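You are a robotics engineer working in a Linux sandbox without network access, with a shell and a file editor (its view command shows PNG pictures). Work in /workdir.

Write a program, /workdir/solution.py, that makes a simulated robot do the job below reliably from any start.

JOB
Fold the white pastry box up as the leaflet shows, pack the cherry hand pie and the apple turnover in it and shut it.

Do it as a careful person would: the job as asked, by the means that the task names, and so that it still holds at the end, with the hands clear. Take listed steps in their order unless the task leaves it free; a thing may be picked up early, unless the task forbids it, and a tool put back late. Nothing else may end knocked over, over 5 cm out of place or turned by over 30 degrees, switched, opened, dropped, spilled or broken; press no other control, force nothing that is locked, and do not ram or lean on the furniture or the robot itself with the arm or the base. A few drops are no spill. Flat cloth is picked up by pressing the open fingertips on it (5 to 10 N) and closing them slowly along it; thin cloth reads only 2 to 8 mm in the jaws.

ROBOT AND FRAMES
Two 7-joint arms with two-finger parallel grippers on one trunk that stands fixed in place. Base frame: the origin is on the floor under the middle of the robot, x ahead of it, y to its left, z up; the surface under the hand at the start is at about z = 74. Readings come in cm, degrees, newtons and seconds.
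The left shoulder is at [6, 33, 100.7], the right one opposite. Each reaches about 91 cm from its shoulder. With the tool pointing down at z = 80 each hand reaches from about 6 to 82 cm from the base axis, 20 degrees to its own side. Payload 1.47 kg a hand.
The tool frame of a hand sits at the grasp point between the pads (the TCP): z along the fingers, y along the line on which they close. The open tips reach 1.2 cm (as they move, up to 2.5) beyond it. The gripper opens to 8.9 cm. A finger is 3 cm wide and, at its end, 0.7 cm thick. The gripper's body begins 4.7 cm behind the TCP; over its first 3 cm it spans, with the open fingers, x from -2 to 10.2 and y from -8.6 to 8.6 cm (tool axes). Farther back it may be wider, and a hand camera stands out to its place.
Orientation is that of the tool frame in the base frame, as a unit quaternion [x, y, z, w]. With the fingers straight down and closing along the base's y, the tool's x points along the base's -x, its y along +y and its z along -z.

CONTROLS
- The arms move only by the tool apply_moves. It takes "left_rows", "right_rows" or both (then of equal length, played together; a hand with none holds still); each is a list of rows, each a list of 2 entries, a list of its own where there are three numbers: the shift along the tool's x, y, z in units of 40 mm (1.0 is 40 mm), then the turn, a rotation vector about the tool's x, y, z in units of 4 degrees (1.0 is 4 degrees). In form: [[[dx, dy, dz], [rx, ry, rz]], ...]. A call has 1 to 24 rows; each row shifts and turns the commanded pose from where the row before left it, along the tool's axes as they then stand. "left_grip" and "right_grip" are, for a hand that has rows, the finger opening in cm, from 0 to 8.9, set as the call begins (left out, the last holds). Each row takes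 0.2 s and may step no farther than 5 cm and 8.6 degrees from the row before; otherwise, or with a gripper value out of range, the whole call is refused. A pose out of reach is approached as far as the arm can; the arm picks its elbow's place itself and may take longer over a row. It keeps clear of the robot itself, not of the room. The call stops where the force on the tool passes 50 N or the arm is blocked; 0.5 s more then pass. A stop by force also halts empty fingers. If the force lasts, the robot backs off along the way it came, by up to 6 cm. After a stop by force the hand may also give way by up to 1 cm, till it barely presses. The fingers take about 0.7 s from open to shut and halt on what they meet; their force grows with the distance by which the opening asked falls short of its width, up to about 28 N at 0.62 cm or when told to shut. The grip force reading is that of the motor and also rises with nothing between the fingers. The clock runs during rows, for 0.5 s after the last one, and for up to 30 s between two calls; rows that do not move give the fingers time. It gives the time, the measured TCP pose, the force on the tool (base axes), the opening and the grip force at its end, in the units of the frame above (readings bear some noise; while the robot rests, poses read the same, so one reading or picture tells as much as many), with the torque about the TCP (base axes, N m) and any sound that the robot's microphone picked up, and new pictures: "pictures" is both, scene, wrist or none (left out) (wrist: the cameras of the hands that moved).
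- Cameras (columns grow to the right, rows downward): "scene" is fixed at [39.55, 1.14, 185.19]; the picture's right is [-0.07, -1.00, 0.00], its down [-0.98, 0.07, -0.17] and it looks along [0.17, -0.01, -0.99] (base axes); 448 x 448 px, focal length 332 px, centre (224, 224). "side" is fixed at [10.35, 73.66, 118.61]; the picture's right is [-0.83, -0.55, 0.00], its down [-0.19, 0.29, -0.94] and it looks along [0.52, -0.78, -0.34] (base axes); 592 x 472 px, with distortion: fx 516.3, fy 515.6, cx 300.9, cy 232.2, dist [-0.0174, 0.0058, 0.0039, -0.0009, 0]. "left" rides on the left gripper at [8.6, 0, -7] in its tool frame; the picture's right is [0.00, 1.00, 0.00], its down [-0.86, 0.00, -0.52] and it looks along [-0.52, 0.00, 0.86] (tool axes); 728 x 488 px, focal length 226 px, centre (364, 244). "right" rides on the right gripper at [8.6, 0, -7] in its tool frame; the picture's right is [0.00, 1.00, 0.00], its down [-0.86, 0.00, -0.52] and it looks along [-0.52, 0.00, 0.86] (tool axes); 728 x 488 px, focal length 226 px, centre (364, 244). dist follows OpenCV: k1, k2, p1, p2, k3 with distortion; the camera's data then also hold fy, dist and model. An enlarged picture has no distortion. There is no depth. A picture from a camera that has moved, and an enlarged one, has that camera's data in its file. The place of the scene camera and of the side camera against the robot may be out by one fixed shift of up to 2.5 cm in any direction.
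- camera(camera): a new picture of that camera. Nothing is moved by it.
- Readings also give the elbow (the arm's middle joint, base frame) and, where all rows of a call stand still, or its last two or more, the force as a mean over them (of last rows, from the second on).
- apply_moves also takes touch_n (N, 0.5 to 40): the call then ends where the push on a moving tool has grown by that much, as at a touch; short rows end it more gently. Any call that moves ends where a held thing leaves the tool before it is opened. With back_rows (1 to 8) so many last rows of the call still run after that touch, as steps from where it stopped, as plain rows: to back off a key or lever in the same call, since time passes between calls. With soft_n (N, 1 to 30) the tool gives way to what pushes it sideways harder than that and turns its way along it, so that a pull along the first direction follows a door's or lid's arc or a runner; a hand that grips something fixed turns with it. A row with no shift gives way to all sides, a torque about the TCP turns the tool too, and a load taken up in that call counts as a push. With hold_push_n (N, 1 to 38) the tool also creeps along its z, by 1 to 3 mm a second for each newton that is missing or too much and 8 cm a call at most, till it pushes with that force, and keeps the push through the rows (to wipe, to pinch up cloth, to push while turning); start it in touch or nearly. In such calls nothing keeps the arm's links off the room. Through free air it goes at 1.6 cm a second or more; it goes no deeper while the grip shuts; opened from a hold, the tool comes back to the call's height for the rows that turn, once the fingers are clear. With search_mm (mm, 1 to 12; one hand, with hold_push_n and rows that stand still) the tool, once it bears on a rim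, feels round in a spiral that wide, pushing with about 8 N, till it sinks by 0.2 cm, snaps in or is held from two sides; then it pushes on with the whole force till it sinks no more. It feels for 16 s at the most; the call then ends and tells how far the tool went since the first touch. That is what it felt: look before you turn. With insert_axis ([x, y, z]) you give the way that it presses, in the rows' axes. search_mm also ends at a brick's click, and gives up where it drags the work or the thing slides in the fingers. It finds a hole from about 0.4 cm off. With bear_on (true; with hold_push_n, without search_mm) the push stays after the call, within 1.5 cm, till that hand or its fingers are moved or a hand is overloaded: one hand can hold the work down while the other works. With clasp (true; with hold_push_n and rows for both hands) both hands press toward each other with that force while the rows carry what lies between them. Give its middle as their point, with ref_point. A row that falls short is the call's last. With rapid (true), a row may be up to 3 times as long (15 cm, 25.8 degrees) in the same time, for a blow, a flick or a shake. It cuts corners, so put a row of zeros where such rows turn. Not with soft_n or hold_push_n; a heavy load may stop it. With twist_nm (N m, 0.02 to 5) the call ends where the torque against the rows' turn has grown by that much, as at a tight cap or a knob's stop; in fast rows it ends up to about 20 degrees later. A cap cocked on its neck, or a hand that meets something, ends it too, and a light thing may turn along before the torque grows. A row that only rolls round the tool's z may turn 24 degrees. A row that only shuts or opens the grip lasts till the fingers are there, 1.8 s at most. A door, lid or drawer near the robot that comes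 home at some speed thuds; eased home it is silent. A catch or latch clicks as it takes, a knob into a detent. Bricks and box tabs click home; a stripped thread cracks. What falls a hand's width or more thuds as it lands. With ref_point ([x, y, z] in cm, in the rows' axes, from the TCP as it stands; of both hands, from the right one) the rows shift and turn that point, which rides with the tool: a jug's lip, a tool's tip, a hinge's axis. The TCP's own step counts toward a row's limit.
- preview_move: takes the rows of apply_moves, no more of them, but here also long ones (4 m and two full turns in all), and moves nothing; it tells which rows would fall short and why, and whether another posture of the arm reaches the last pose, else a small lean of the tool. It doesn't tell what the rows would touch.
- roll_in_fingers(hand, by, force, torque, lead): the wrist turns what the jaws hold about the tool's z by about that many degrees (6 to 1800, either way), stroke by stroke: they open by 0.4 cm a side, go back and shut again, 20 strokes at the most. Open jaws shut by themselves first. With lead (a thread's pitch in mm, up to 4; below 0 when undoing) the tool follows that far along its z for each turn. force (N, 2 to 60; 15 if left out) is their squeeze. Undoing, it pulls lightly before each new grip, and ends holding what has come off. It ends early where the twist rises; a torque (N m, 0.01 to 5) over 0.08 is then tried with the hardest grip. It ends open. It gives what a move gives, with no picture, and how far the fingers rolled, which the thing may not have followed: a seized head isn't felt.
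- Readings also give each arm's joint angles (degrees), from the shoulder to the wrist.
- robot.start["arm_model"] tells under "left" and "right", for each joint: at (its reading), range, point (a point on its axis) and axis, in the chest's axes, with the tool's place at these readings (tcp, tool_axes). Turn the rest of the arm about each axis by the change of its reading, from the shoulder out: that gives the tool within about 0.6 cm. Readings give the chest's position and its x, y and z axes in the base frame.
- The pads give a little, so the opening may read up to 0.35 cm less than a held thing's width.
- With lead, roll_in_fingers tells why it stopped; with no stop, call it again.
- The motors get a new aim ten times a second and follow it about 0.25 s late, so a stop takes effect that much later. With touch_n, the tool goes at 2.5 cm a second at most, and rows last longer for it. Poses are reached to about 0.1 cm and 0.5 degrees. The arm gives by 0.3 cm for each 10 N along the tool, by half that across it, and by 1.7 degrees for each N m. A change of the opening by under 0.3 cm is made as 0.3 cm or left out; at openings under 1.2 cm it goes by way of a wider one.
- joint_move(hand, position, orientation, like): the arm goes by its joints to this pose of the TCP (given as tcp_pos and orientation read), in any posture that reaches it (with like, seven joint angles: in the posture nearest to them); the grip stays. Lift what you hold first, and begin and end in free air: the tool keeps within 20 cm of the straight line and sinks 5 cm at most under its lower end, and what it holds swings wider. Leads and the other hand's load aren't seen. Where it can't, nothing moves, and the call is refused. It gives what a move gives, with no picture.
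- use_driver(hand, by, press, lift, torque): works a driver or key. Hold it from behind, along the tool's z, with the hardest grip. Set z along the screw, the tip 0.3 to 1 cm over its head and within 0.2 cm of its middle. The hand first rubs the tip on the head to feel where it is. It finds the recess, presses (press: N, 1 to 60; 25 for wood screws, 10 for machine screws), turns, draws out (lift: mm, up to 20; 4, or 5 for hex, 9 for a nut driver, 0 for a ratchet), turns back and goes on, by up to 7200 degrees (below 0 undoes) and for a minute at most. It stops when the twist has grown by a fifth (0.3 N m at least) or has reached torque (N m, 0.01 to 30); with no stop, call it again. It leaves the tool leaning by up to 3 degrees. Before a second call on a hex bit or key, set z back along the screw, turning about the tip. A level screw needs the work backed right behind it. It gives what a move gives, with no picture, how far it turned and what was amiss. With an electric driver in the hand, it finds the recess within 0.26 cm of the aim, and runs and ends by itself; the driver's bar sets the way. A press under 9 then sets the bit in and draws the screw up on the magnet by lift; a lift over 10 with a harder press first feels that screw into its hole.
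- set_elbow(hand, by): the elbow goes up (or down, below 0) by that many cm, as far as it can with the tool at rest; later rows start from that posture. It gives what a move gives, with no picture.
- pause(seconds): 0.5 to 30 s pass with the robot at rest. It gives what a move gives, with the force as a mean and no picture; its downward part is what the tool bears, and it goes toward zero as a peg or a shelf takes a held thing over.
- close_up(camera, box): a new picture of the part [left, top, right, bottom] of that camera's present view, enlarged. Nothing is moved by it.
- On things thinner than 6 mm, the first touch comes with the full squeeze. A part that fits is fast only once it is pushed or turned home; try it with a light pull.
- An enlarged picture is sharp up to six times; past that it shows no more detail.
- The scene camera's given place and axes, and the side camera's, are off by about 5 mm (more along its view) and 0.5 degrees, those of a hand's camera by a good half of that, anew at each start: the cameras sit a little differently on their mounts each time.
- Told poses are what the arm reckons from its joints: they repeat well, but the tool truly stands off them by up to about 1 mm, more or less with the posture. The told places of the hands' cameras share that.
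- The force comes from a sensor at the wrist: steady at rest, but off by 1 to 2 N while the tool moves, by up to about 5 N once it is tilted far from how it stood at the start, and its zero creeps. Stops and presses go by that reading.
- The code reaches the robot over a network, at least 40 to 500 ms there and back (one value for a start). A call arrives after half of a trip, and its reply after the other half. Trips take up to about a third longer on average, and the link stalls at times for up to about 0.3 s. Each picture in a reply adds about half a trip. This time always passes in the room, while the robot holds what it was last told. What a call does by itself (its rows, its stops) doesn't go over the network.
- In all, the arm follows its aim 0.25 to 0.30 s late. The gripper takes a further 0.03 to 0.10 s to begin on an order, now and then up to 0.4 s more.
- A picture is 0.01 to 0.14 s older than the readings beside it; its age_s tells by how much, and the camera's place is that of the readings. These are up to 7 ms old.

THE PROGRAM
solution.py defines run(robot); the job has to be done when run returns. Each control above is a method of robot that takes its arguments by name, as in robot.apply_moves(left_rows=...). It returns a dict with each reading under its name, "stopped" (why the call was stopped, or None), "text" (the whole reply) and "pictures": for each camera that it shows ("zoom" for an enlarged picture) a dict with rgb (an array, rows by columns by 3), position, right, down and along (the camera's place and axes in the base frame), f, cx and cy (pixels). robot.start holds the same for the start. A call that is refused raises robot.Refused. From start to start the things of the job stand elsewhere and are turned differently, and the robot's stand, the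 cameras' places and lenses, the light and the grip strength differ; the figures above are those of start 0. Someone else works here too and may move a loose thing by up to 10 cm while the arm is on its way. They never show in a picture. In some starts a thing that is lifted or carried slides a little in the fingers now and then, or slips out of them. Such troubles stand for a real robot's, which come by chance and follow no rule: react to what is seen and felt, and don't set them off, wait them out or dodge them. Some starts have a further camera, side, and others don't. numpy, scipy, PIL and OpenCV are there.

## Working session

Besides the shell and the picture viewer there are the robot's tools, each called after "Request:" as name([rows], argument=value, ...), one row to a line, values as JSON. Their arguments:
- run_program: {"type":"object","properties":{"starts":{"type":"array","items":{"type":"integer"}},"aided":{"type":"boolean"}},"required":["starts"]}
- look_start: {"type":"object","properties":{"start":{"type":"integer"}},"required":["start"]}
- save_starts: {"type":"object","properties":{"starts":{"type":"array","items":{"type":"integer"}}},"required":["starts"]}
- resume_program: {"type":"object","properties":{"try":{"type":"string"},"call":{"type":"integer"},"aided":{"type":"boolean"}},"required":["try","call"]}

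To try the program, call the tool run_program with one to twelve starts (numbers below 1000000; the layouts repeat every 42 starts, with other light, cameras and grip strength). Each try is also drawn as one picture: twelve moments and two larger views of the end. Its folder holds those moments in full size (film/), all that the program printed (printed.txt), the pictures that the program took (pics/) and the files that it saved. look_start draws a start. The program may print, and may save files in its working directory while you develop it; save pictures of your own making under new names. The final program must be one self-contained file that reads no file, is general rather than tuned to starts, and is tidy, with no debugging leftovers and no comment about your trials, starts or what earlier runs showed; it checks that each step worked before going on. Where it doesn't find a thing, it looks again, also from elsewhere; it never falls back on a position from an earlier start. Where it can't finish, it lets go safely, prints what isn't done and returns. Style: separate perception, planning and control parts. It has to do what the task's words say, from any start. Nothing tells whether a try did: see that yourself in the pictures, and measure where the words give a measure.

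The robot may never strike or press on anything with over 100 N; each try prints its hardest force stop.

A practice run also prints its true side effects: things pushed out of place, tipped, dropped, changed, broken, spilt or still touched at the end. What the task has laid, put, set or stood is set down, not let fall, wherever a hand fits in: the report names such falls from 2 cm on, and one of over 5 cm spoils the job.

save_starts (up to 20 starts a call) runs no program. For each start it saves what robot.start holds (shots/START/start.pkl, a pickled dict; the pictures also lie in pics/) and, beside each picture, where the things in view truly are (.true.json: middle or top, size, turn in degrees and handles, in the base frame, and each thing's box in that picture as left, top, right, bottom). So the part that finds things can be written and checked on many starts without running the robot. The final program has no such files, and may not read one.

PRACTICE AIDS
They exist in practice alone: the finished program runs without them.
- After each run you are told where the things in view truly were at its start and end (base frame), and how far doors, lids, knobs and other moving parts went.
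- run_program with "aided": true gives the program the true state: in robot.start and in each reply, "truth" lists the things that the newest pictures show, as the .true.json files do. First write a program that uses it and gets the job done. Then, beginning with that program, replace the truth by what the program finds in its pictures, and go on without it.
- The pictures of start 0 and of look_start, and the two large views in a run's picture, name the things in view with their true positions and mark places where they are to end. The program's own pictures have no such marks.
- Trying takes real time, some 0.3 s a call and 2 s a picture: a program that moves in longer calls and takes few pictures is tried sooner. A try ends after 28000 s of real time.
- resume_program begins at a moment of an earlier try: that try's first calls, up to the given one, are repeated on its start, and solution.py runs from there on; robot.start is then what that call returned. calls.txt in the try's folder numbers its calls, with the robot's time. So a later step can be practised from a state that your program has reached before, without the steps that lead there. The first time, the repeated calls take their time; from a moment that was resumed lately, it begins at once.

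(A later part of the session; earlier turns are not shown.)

View /workdir/runs/002_start0/pics/001_zoom.png

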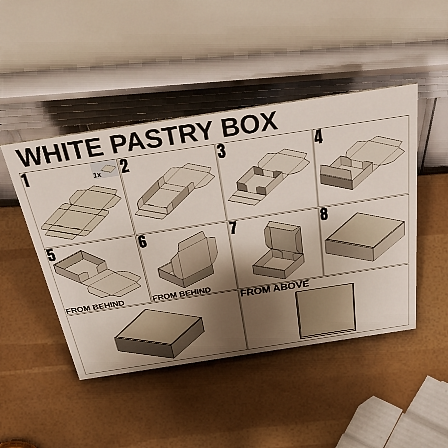

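View /workdir/runs/002_start0/pics/002_zoom.png

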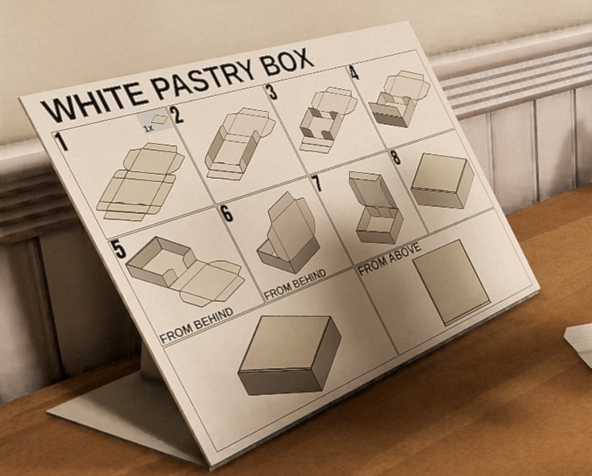

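View /workdir/runs/002_start0/pics/003_zoom.png

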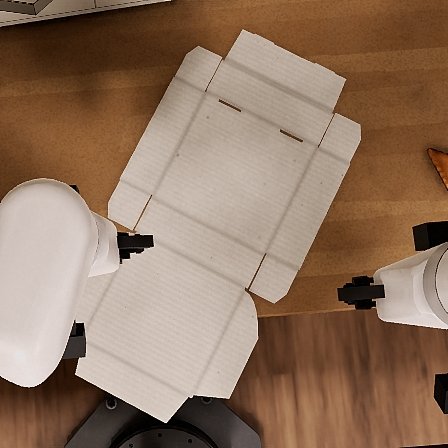

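View /workdir/runs/002_start0/film.png

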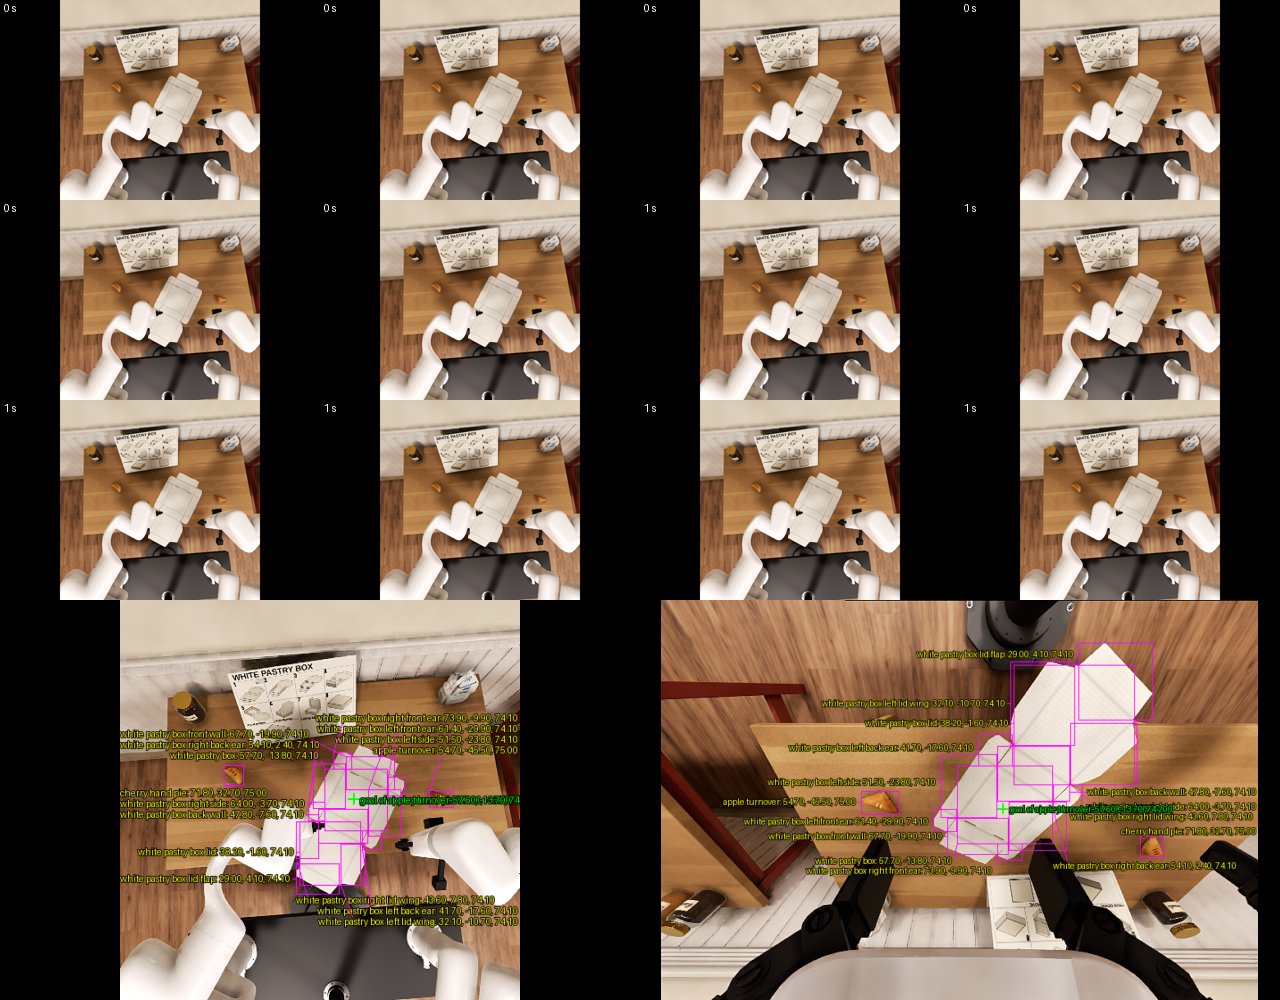

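```bash
cd /workdir; cat > solution.py <<'EOF'
import numpy as np
from PIL import Image
def run(robot):
    for (x,y) in [(20,140),(85,135),(140,125),(55,195),(115,185),(165,170),(85,235),(150,205)]:
        r = robot.close_up(camera="side", box=[x,y,x+100,y+80])
    for (x,y) in [(122,85),(160,80),(195,78),(130,112),(165,108),(200,100)]:
        r = robot.close_up(camera="scene", box=[x,y,x+72,y+72])
    for (x,y) in [(230,155),(260,180),(205,200),(245,230),(195,260)]:
        r = robot.close_up(camera="scene", box=[x,y,x+75,y+75])
EOF
python3 - <<'EOF'
import pickle, json, numpy as np
from PIL import Image
ims=[]
for s in range(20):
    st=pickle.load(open(f'shots/{s}/start.pkl','rb'))
    print(s, list(st['pictures']), st['left_tcp_pos'], st['right_tcp_pos'], st['chest position'], st['pictures']['scene']['position'], st['pictures']['scene']['f'], st['pictures']['scene']['rgb'].shape, st['pictures']['left']['rgb'].shape, st['pictures']['left']['f'])
    t=json.load(open(f'shots/{s}/pics/000_scene.true.json'))
    for th in t['things']:
        if 'size' in th: print('   ',th['name'],th.get('centre',th.get('top')),th['size'],th['yaw'])
    ims.append(st['pictures']['scene']['rgb'])
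for k in range(0,20,10):
    rows=[np.hstack([np.array(Image.fromarray(i).resize((400,400))) for i in ims[k+j*5:k+j*5+5]]) for j in range(2)]
    Image.fromarray(np.vstack(rows)).save(f'pics/mosaic{k}.png')
EOF
```

```text
0 ['scene', 'right', 'left', 'side'] [45.58, 8.19, 101.27] [38.74, -25.28, 108.21] [0.01, -0.01, 100.69] [ 39.55   1.14 185.19] 331.5 (448, 448, 3) (488, 728, 3) 226.2
    white pastry box [57.7, -13.8, 74.1] [18.2, 17.9, 0.2] 58.0
    cherry hand pie [71.8, 32.7, 75.0] [9.3, 4.9, 2.0] -139.0
    white pastry box inside [57.6, -13.7, 74.2] [15.6, 14.6] 58.0
    apple turnover [54.7, -45.5, 75.0] [9.5, 5.1, 2.0] 65.0
1 ['scene', 'right', 'left', 'side'] [49.73, 60.41, 100.75] [45.29, -34.91, 99.46] [0.0, -0.01, 100.68] [ 32.06   3.77 184.13] 562.6 (448, 448, 3) (488, 728, 3) 226.2
    white pastry box [65.2, -17.5, 74.1] [18.2, 17.9, 0.2] 24.0
    cherry hand pie [74.0, 20.2, 75.0] [9.3, 4.9, 2.0] 173.0
    white pastry box inside [65.2, -17.4, 74.2] [15.6, 14.6] 24.0
    apple turnover [85.3, -36.7, 75.0] [9.5, 5.1, 2.0] -117.0
2 ['scene', 'right', 'left', 'side'] [47.44, 63.8, 100.72] [32.09, -63.39, 108.23] [-0.01, -0.0, 100.69] [ 28.25 -18.13 199.29] 462.5 (448, 448, 3) (488, 728, 3) 226.2
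    white pastry box [54.3, -4.6, 74.1] [18.2, 17.9, 0.2] 180.0
    cherry hand pie [88.2, 31.3, 75.0] [9.3, 4.9, 2.0] -24.0
    white pastry box inside [54.3, -4.7, 74.2] [15.6, 14.6] 180.0
    apple turnover [65.3, -50.1, 75.0] [9.5, 5.1, 2.0] 3.0
3 ['scene', 'right', 'left', 'side'] [42.47, 18.36, 106.51] [40.22, -22.91, 104.65] [0.02, 0.01, 100.72] [ 39.18 -17.62 171.79] 382.2 (448, 448, 3) (488, 728, 3) 226.2
    white pastry box [64.0, -7.8, 74.1] [18.2, 17.9, 0.2] 13.0
    cherry hand pie [62.7, 39.3, 75.0] [9.3, 4.9, 2.0] 47.0
    white pastry box inside [64.0, -7.6, 74.2] [15.6, 14.6] 13.0
    apple turnover [86.2, -29.6, 75.0] [9.5, 5.1, 2.0] 160.0
4 ['scene', 'right', 'left', 'side'] [31.09, 64.15, 103.85] [48.39, -62.48, 103.52] [0.0, -0.0, 100.7] [ 19.44 -13.46 195.8 ] 461.2 (448, 448, 3) (488, 728, 3) 226.2
    white pastry box [57.3, 5.6, 74.1] [18.2, 17.9, 0.2] 1.0
    cherry hand pie [65.4, 49.8, 75.0] [9.3, 4.9, 2.0] 150.0
    white pastry box inside [57.3, 5.7, 74.2] [15.6, 14.6] 1.0
    apple turnover [78.4, -24.9, 75.0] [9.5, 5.1, 2.0] -129.0
5 ['scene', 'right', 'left', 'side'] [47.62, 27.16, 102.67] [45.71, -66.01, 101.63] [-0.01, 0.02, 100.71] [ 27.88 -27.16 189.72] 566.5 (448, 448, 3) (488, 728, 3) 226.2
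    white pastry box [57.6, -0.3, 74.1] [18.2, 17.9, 0.2] 7.0
    cherry hand pie [74.4, 44.0, 75.0] [9.3, 4.9, 2.0] 111.0
    white pastry box inside [57.5, -0.2, 74.2] [15.6, 14.6] 7.0
    apple turnover [81.4, -28.7, 75.0] [9.5, 5.1, 2.0] -127.0
6 ['scene', 'right', 'left', 'side'] [47.67, 24.06, 97.16] [49.49, -20.49, 99.8] [-0.01, -0.01, 100.68] [ 14.67  10.18 175.25] 325.4 (448, 448, 3) (488, 728, 3) 226.2
    white pastry box [56.5, 2.7, 74.1] [18.2, 17.9, 0.2] 22.0
    cherry hand pie [49.1, 52.5, 75.0] [9.3, 4.9, 2.0] 148.0
    white pastry box inside [56.4, 2.8, 74.2] [15.6, 14.6] 22.0
    apple turnover [63.0, -32.4, 75.0] [9.5, 5.1, 2.0] -6.0
7 ['scene', 'right', 'left', 'side'] [41.19, 21.13, 108.07] [42.05, -19.31, 104.82] [0.01, -0.01, 100.7] [  6.63  24.87 209.25] 615.4 (448, 448, 3) (488, 728, 3) 226.2
    white pastry box [51.2, 2.9, 74.1] [18.2, 17.9, 0.2] 6.0
    cherry hand pie [69.5, 39.6, 75.0] [9.3, 4.9, 2.0] 132.0
    white pastry box inside [51.2, 3.0, 74.2] [15.6, 14.6] 6.0
    apple turnover [67.6, -33.4, 75.0] [9.5, 5.1, 2.0] -74.0
8 ['scene', 'right', 'left', 'side'] [46.44, 24.64, 99.44] [35.49, -60.11, 108.15] [-0.01, 0.02, 100.7] [ 53.85 -18.47 190.4 ] 460.6 (448, 448, 3) (488, 728, 3) 226.2
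    white pastry box [51.9, -3.9, 74.1] [18.2, 17.9, 0.2] 3.0
    cherry hand pie [53.0, 41.3, 75.0] [9.3, 4.9, 2.0] 20.0
    white pastry box inside [51.9, -3.8, 74.2] [15.6, 14.6] 3.0
    apple turnover [54.6, -31.4, 75.0] [9.5, 5.1, 2.0] 36.0
    leaflet [84.0, 23.7, 87.3] [42.0, 19.3, 26.5] -94.0
9 ['scene', 'right', 'left', 'side'] [29.2, 65.63, 101.95] [46.04, -4.7, 102.8] [0.01, 0.0, 100.71] [ 27.3   40.06 180.32] 388.9 (448, 448, 3) (488, 728, 3) 226.2
    white pastry box [62.1, 12.3, 74.1] [18.2, 17.9, 0.2] 6.0
    cherry hand pie [81.1, 45.8, 75.0] [9.3, 4.9, 2.0] -148.0
    white pastry box inside [62.1, 12.4, 74.2] [15.6, 14.6] 6.0
    apple turnover [56.6, -17.5, 75.0] [9.5, 5.1, 2.0] -88.0
10 ['scene', 'right', 'left', 'side'] [40.78, 21.75, 107.51] [45.24, -66.53, 105.42] [0.01, -0.0, 100.71] [ 22.16  -0.26 184.66] 514.7 (448, 448, 3) (488, 728, 3) 226.2
    white pastry box [50.2, 2.2, 74.1] [18.2, 17.9, 0.2] 34.0
    cherry hand pie [60.7, 31.5, 75.0] [9.3, 4.9, 2.0] 36.0
    white pastry box inside [50.2, 2.3, 74.2] [15.6, 14.6] 34.0
    apple turnover [77.6, -24.8, 75.0] [9.5, 5.1, 2.0] -15.0
11 ['scene', 'right', 'left', 'side'] [61.24, 22.32, 98.77] [43.51, -15.75, 103.84] [0.0, 0.01, 100.7] [ 34.83  10.67 180.55] 337.4 (448, 448, 3) (488, 728, 3) 226.2
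    white pastry box [60.0, -0.3, 74.1] [18.2, 17.9, 0.2] 6.0
    cherry hand pie [81.0, 34.7, 75.0] [9.3, 4.9, 2.0] 165.0
    white pastry box inside [60.0, -0.2, 74.2] [15.6, 14.6] 6.0
    apple turnover [60.2, -41.3, 75.0] [9.5, 5.1, 2.0] -155.0
12 ['scene', 'right', 'left', 'side'] [62.02, 23.95, 98.86] [32.65, -62.85, 103.48] [0.0, 0.02, 100.71] [ 25.95 -19.1  185.55] 443.0 (448, 448, 3) (488, 728, 3) 226.2
    white pastry box [50.0, -9.5, 74.1] [18.2, 17.9, 0.2] -20.0
    cherry hand pie [53.5, 33.6, 75.0] [9.3, 4.9, 2.0] 104.0
    white pastry box inside [50.0, -9.4, 74.2] [15.6, 14.6] -20.0
    apple turnover [61.5, -35.1, 75.0] [9.5, 5.1, 2.0] -127.0
    leaflet [86.9, 18.4, 87.3] [42.0, 19.3, 26.5] -87.0
13 ['scene', 'right', 'left', 'side'] [39.67, 29.75, 104.34] [38.77, -5.63, 106.35] [-0.01, 0.01, 100.71] [ 21.09  35.44 172.18] 353.2 (448, 448, 3) (488, 728, 3) 226.2
    white pastry box [52.3, 6.0, 74.1] [18.2, 17.9, 0.2] 35.0
    cherry hand pie [60.8, 50.1, 75.0] [9.3, 4.9, 2.0] -90.0
    white pastry box inside [52.2, 6.1, 74.2] [15.6, 14.6] 35.0
    apple turnover [47.1, -21.4, 75.0] [9.5, 5.1, 2.0] 108.0
14 ['scene', 'right', 'left', 'side'] [41.96, 19.58, 102.8] [60.88, -20.69, 97.66] [0.0, -0.01, 100.7] [ 67.68  13.6  181.08] 363.1 (448, 448, 3) (488, 728, 3) 226.2
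    white pastry box [62.9, -2.7, 74.1] [18.2, 17.9, 0.2] 28.0
    cherry hand pie [69.6, 45.3, 75.0] [9.3, 4.9, 2.0] 161.0
    white pastry box inside [62.9, -2.6, 74.2] [15.6, 14.6] 28.0
    apple turnover [77.6, -30.9, 75.0] [9.5, 5.1, 2.0] -57.0
15 ['scene', 'right', 'left', 'side'] [47.92, 63.08, 101.51] [57.41, -31.57, 102.11] [-0.0, -0.01, 100.68] [ 20.7   17.39 182.72] 520.2 (448, 448, 3) (488, 728, 3) 226.2
    white pastry box [59.4, -9.1, 74.1] [18.2, 17.9, 0.2] 4.0
    cherry hand pie [77.7, 22.1, 75.0] [9.3, 4.9, 2.0] -133.0
    white pastry box inside [59.4, -8.9, 74.2] [15.6, 14.6] 4.0
    apple turnover [79.8, -39.3, 75.0] [9.5, 5.1, 2.0] 163.0
    leaflet [92.3, -11.1, 87.3] [42.0, 19.3, 26.5] -82.0
16 ['scene', 'right', 'left', 'side'] [47.16, 64.14, 98.79] [41.51, -20.41, 103.57] [-0.01, 0.0, 100.69] [ 29.02  30.08 186.04] 555.6 (448, 448, 3) (488, 728, 3) 226.2
    white pastry box [60.6, -1.8, 74.1] [18.2, 17.9, 0.2] -150.0
    cherry hand pie [66.2, 22.9, 75.0] [9.3, 4.9, 2.0] -46.0
    white pastry box inside [60.7, -1.9, 74.2] [15.6, 14.6] -150.0
    apple turnover [68.9, -48.8, 75.0] [9.5, 5.1, 2.0] 7.0
17 ['scene', 'right', 'left', 'side'] [43.57, 15.68, 105.94] [47.35, -31.3, 101.52] [0.0, 0.0, 100.71] [ 46.05 -33.2  179.97] 327.6 (448, 448, 3) (488, 728, 3) 226.2
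    white pastry box [56.4, -11.5, 74.1] [18.2, 17.9, 0.2] 31.0
    cherry hand pie [55.0, 38.7, 75.0] [9.3, 4.9, 2.0] 112.0
    white pastry box inside [56.3, -11.4, 74.2] [15.6, 14.6] 31.0
    apple turnover [64.4, -45.0, 75.0] [9.5, 5.1, 2.0] -100.0
18 ['scene', 'right', 'left', 'side'] [48.19, 22.91, 97.36] [43.48, -15.92, 106.55] [0.02, -0.01, 100.7] [ -4.86  -2.01 212.61] 588.9 (448, 448, 3) (488, 728, 3) 226.2
    white pastry box [40.2, 2.7, 74.1] [18.2, 17.9, 0.2] 165.0
    cherry hand pie [67.1, 34.8, 75.0] [9.3, 4.9, 2.0] -65.0
    white pastry box inside [40.2, 2.6, 74.2] [15.6, 14.6] 165.0
    apple turnover [60.0, -39.1, 75.0] [9.5, 5.1, 2.0] -112.0
19 ['scene', 'right', 'left', 'side'] [46.23, 23.59, 106.87] [44.68, -67.13, 101.94] [-0.0, -0.02, 100.7] [ 51.51 -39.38 188.14] 432.3 (448, 448, 3) (488, 728, 3) 226.2
    white pastry box [52.8, 3.1, 74.1] [18.2, 17.9, 0.2] -157.0
    cherry hand pie [60.8, 38.9, 75.0] [9.3, 4.9, 2.0] -101.0
    white pastry box inside [52.8, 3.0, 74.2] [15.6, 14.6] -157.0
    apple turnover [78.0, -39.6, 75.0] [9.5, 5.1, 2.0] -16.0
    leaflet [80.0, 10.3, 87.3] [42.0, 19.3, 26.5] -82.0
```

Request:
run_program(starts=[0])

```text
start 0: the program ran to its end; ended at 3 s after 19 calls; force stops 0; side effects: none; picture: runs/003_start0/film.png
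truly, at the start (base frame, cm): white pastry box middle [57.7, -13.8, 74.1], turned 58.0 degrees; cherry hand pie middle [71.8, 32.7, 75.0], turned -139.0 degrees; white pastry box inside top [57.6, -13.7, 74.2], turned 58.0 degrees; apple turnover middle [54.7, -45.5, 75.0], turned 65.0 degrees; white pastry box right lid wing middle [43.6, 7.8, 74.1], turned to 0.0 degrees (shut 90.0, open 0.0); white pastry box right back ear middle [54.1, 2.4, 74.1], turned to 0.0 degrees (shut 90.0, open 0.0); white pastry box lid middle [38.2, -1.6, 74.1], turned to -0.0 degrees (shut 90.0, open 0.0); white pastry box back wall middle [47.8, -7.6, 74.1], turned to 0.0 degrees (shut 90.0, open 0.0); white pastry box lid flap middle [29.0, 4.1, 74.1], turned to -0.0 degrees (shut 90.0, open 0.0); white pastry box right side middle [64.0, -3.7, 74.1], turned to -0.0 degrees (shut 90.0, open 0.0); white pastry box left back ear middle [41.7, -17.6, 74.1], turned to 0.0 degrees (shut 90.0, open 0.0); white pastry box left lid wing middle [32.1, -10.7, 74.1], turned to 0.0 degrees (shut 90.0, open 0.0); white pastry box left side middle [51.5, -23.8, 74.1], turned to 0.0 degrees (shut 90.0, open 0.0); white pastry box left front ear middle [61.4, -29.9, 74.1], turned to -0.0 degrees (shut 90.0, open 0.0); white pastry box right front ear middle [73.9, -9.9, 74.1], turned to -0.0 degrees (shut 90.0, open 0.0); white pastry box front wall middle [67.7, -19.9, 74.1], turned to -0.0 degrees (shut 90.0, open 0.0)
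truly, at the end (base frame, cm): white pastry box middle [57.7, -13.8, 74.1], turned 58.0 degrees; cherry hand pie middle [71.8, 32.7, 75.0], turned -139.0 degrees; white pastry box inside top [57.6, -13.7, 74.2], turned 58.0 degrees; apple turnover middle [54.7, -45.5, 75.0], turned 65.0 degrees; white pastry box right lid wing middle [43.6, 7.8, 74.1], turned to 0.0 degrees (shut 90.0, open 0.0); white pastry box right back ear middle [54.1, 2.4, 74.1], turned to 0.0 degrees (shut 90.0, open 0.0); white pastry box lid middle [38.2, -1.6, 74.1], turned to -0.0 degrees (shut 90.0, open 0.0); white pastry box back wall middle [47.8, -7.6, 74.1], turned to 0.0 degrees (shut 90.0, open 0.0); white pastry box lid flap middle [29.0, 4.1, 74.1], turned to -0.0 degrees (shut 90.0, open 0.0); white pastry box right side middle [64.0, -3.7, 74.1], turned to -0.0 degrees (shut 90.0, open 0.0); white pastry box left back ear middle [41.7, -17.6, 74.1], turned to 0.0 degrees (shut 90.0, open 0.0); white pastry box left lid wing middle [32.1, -10.7, 74.1], turned to 0.0 degrees (shut 90.0, open 0.0); white pastry box left side middle [51.5, -23.8, 74.1], turned to 0.0 degrees (shut 90.0, open 0.0); white pastry box left front ear middle [61.4, -29.9, 74.1], turned to -0.0 degrees (shut 90.0, open 0.0); white pastry box right front ear middle [73.9, -9.9, 74.1], turned to -0.0 degrees (shut 90.0, open 0.0); white pastry box front wall middle [67.7, -19.9, 74.1], turned to -0.0 degrees (shut 90.0, open 0.0)
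truly, parts that move: white pastry box right lid wing turns from 90 (shut) to 0 (open) degrees: 0 at the start, 0 to 0 on the way, 0 at the end; white pastry box right back ear turns from 90 (shut) to 0 (open) degrees: 0 at the start, 0 to 0 on the way, 0 at the end; white pastry box lid turns from 90 (shut) to 0 (open) degrees: -0 at the start, -0 to -0 on the way, -0 at the end; white pastry box back wall turns from 90 (shut) to 0 (open) degrees: 0 at the start, 0 to 0 on the way, 0 at the end; white pastry box lid flap turns from 90 (shut) to 0 (open) degrees: -0 at the start, -0 to -0 on the way, -0 at the end; white pastry box right side turns from 90 (shut) to 0 (open) degrees: -0 at the start, -0 to -0 on the way, -0 at the end; white pastry box left back ear turns from 90 (shut) to 0 (open) degrees: 0 at the start, 0 to 0 on the way, 0 at the end; white pastry box left lid wing turns from 90 (shut) to 0 (open) degrees: 0 at the start, 0 to 0 on the way, 0 at the end
```

```bash
cd /workdir; python3 - <<'EOF'
from PIL import Image
import numpy as np
d='runs/003_start0/pics/'
ims=[np.array(Image.open(d+f'{i:03d}_zoom.png').convert('RGB')) for i in range(1,20)]
print([i.shape for i in ims])
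Image.fromarray(np.vstack([np.hstack(ims[0:3]),np.hstack(ims[3:6])])).save('pics/leaf_side.png')
Image.fromarray(np.vstack([np.hstack(ims[8:11]),np.hstack(ims[11:14])])).save('pics/leaf_scene.png')
Image.fromarray(np.vstack([np.hstack(ims[14:17]),np.hstack(ims[16:19])])).save('pics/blank_scene.png')
EOF
```

```text
[(476, 592, 3), (476, 592, 3), (476, 592, 3), (476, 592, 3), (476, 592, 3), (476, 592, 3), (476, 592, 3), (476, 592, 3), (448, 448, 3), (448, 448, 3), (448, 448, 3), (448, 448, 3), (448, 448, 3), (448, 448, 3), (448, 448, 3), (448, 448, 3), (448, 448, 3), (448, 448, 3), (448, 448, 3)]
```

View /workdir/pics/leaf_side.png

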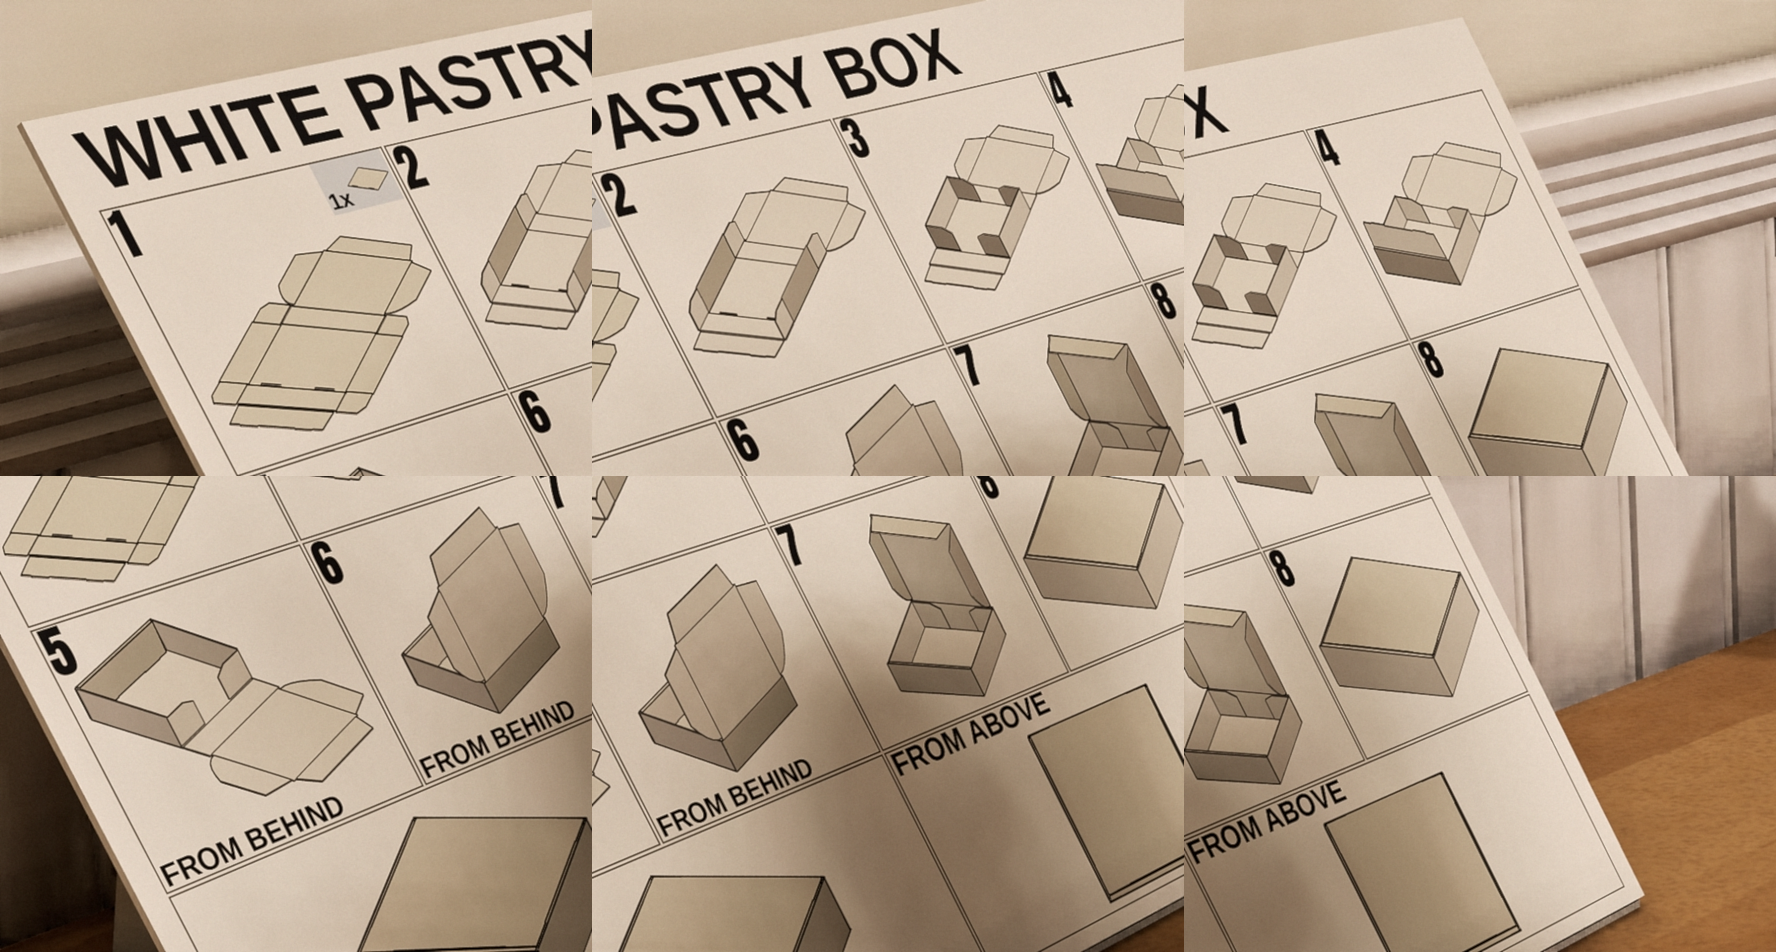

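View /workdir/pics/leaf_scene.png

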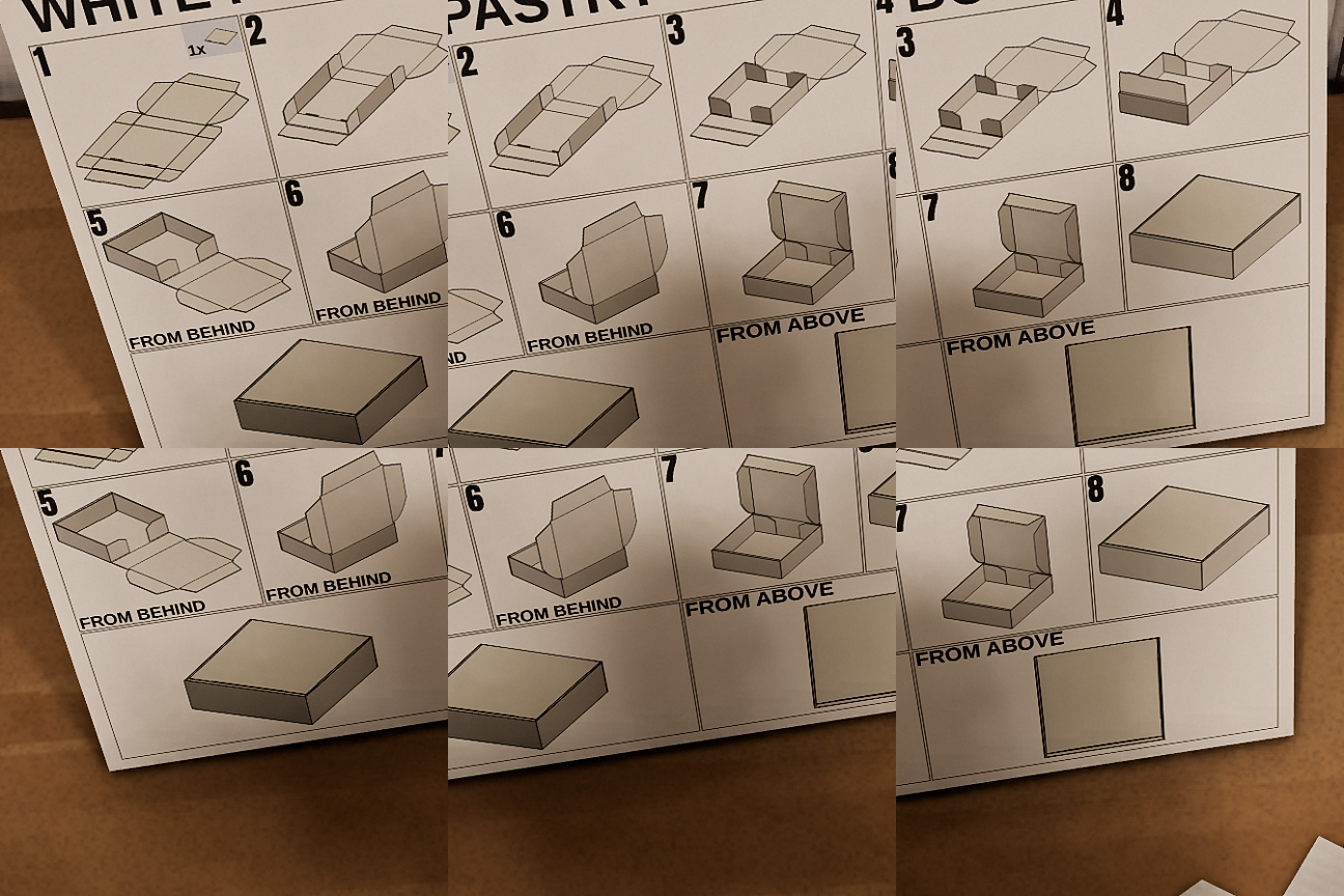

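View /workdir/pics/blank_scene.png

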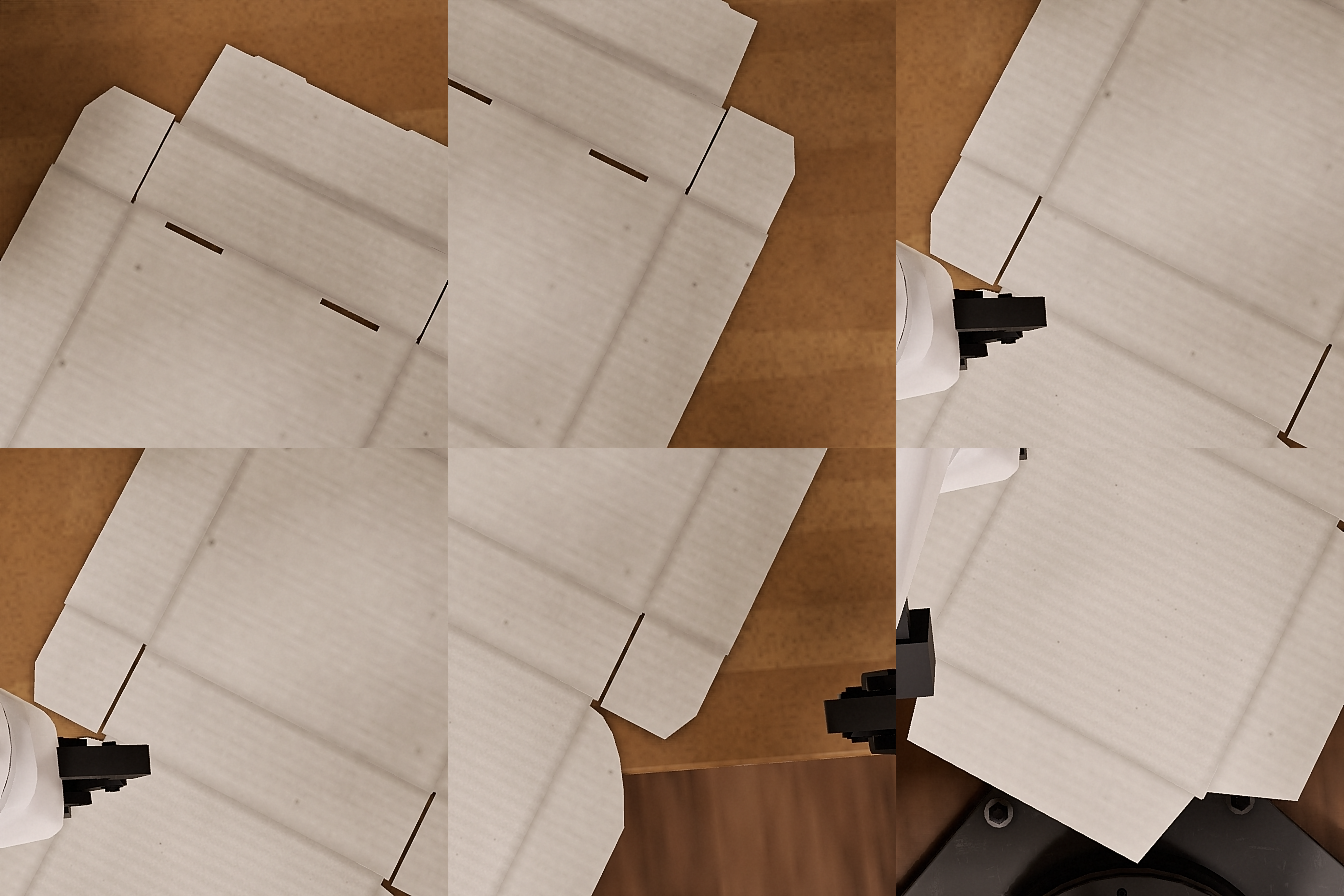

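View /workdir/pics/mosaic0.png

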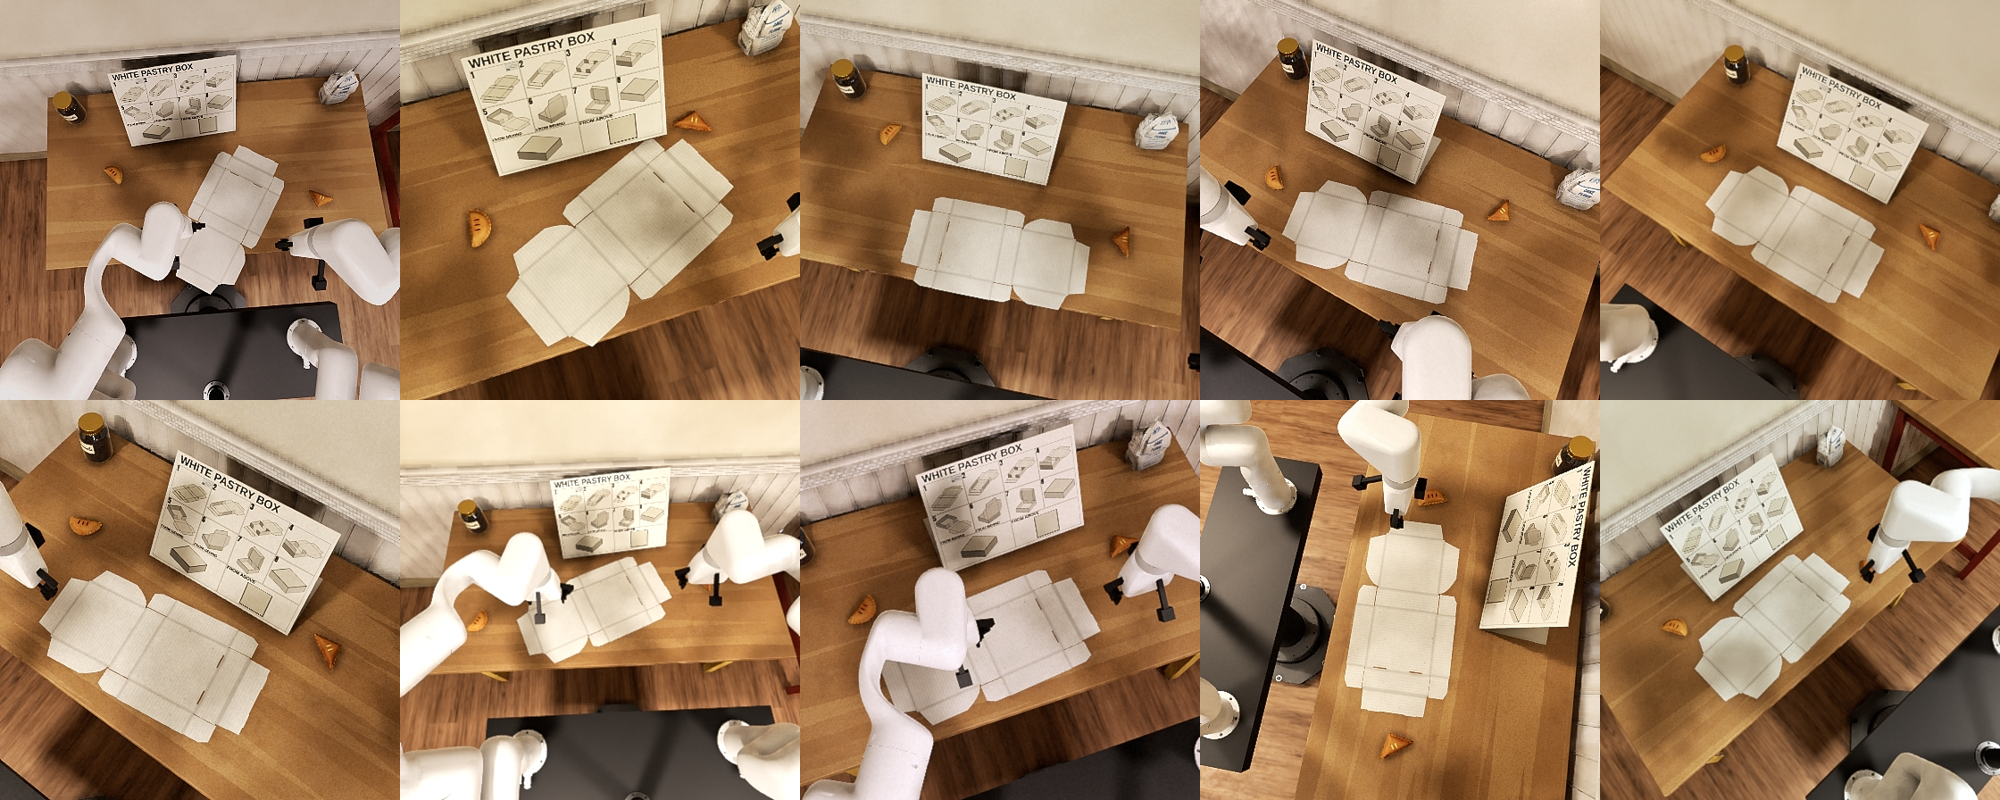

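View /workdir/pics/mosaic10.png

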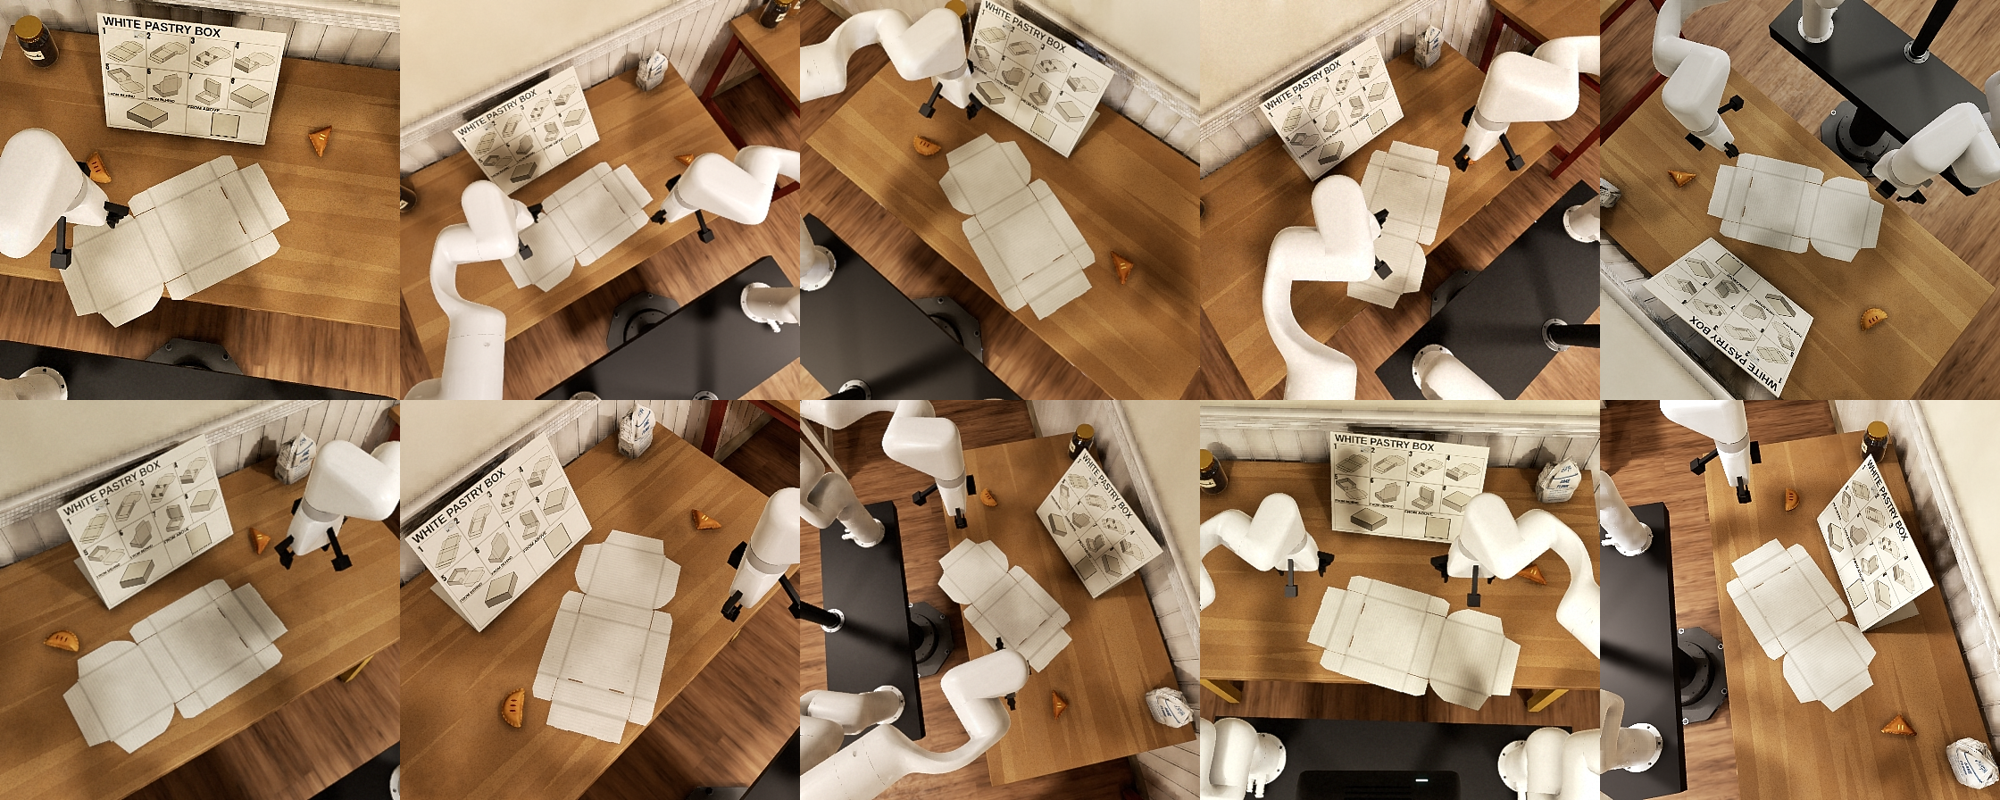

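```bash
cd /workdir; mkdir -p dev; cat > dev/util.py <<'EOF'
import json, pickle, numpy as np, cv2
from PIL import Image
def loadpic(base):
    c=json.load(open(base+'.json')); c['rgb']=np.array(Image.open(base+'.png').convert('RGB')); return c
def proj(c,P):
    P=np.asarray(P,float)-np.array(c['position'])
    z=P@np.array(c['along']); x=P@np.array(c['right'])/z; y=P@np.array(c['down'])/z
    if 'dist' in c and c['dist'] is not None:
        k1,k2,p1,p2,k3=c['dist'][:5]; r2=x*x+y*y; g=1+k1*r2+k2*r2*r2+k3*r2**3
        x,y=x*g+2*p1*x*y+p2*(r2+2*x*x), y*g+p1*(r2+2*y*y)+2*p2*x*y
    return np.stack([c['cx']+c['f']*x, c['cy']+c.get('fy',c['f'])*y],-1)
def rect(c,centre,yaw,xr,yr,res,z):
    xs=np.arange(xr[0],xr[1],res); ys=np.arange(yr[1],yr[0],-res)
    X,Y=np.meshgrid(xs,ys); a=np.radians(yaw)
    P=np.stack([centre[0]+X*np.cos(a)-Y*np.sin(a),centre[1]+X*np.sin(a)+Y*np.cos(a),np.full_like(X,z)],-1)
    uv=(proj(c,P)-0.5).astype(np.float32)
    return cv2.remap(c['rgb'],uv[...,0],uv[...,1],cv2.INTER_CUBIC)
EOF
python3 - <<'EOF'
import sys; sys.path.insert(0,'dev')
from util import *
# average pivots in box frame over all starts
acc={}
for s in range(20):
    T={}
    for cam in ['scene','left','right','side']:
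        for th in json.load(open(f'shots/{s}/pics/000_{cam}.true.json'))['things']: T[th['name']]=th
    b=T['white pastry box']; c=np.array(b['centre'][:2])
    ax=np.array(T['white pastry box lid flap']['pivot'][:2])-np.array(T['white pastry box front wall']['pivot'][:2]); ax/=np.linalg.norm(ax)
    R=np.array([[ax[1],-ax[0]],ax])
    for n,th in T.items():
        if 'pivot' in th:
            acc.setdefault(n,[]).append(np.r_[R@(np.array(th['pivot'][:2])-c),R@(np.array(th['centre'][:2])-c), R@(np.array(th['handles'][0][:2])-c) if 'handles' in th else [0,0]])
    if 'leaflet' in T: print(s,T['leaflet'])
    print(s,[n for n in T if 'pastry box' not in n])
for n,v in acc.items(): print(n,len(v),np.round(np.mean(v,0),2))
ims=[]
for i in range(15,20):
    c=loadpic(f'runs/003_start0/pics/{i:03d}_zoom')
    ims.append(rect(c,[57.7,-13.8],58,(-18,18),(-23,39),0.04,74.2))
out=np.zeros_like(ims[0])
for im in ims:
    m=cv2.erode((im.sum(2)>0).astype(np.uint8),np.ones((7,7)))>0; out[m]=im[m]
Image.fromarray(out).save('pics/rect0.png')
EOF
```

```text
0 ['cherry hand pie', 'apple turnover']Traceback (most recent call last):
  File "<stdin>", line 10, in <module>
KeyError: 'white pastry box lid flap'
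```

View /workdir/pics/rect0.png

```text
The path /workdir/pics/rect0.png does not exist. Please provide a valid path.
```

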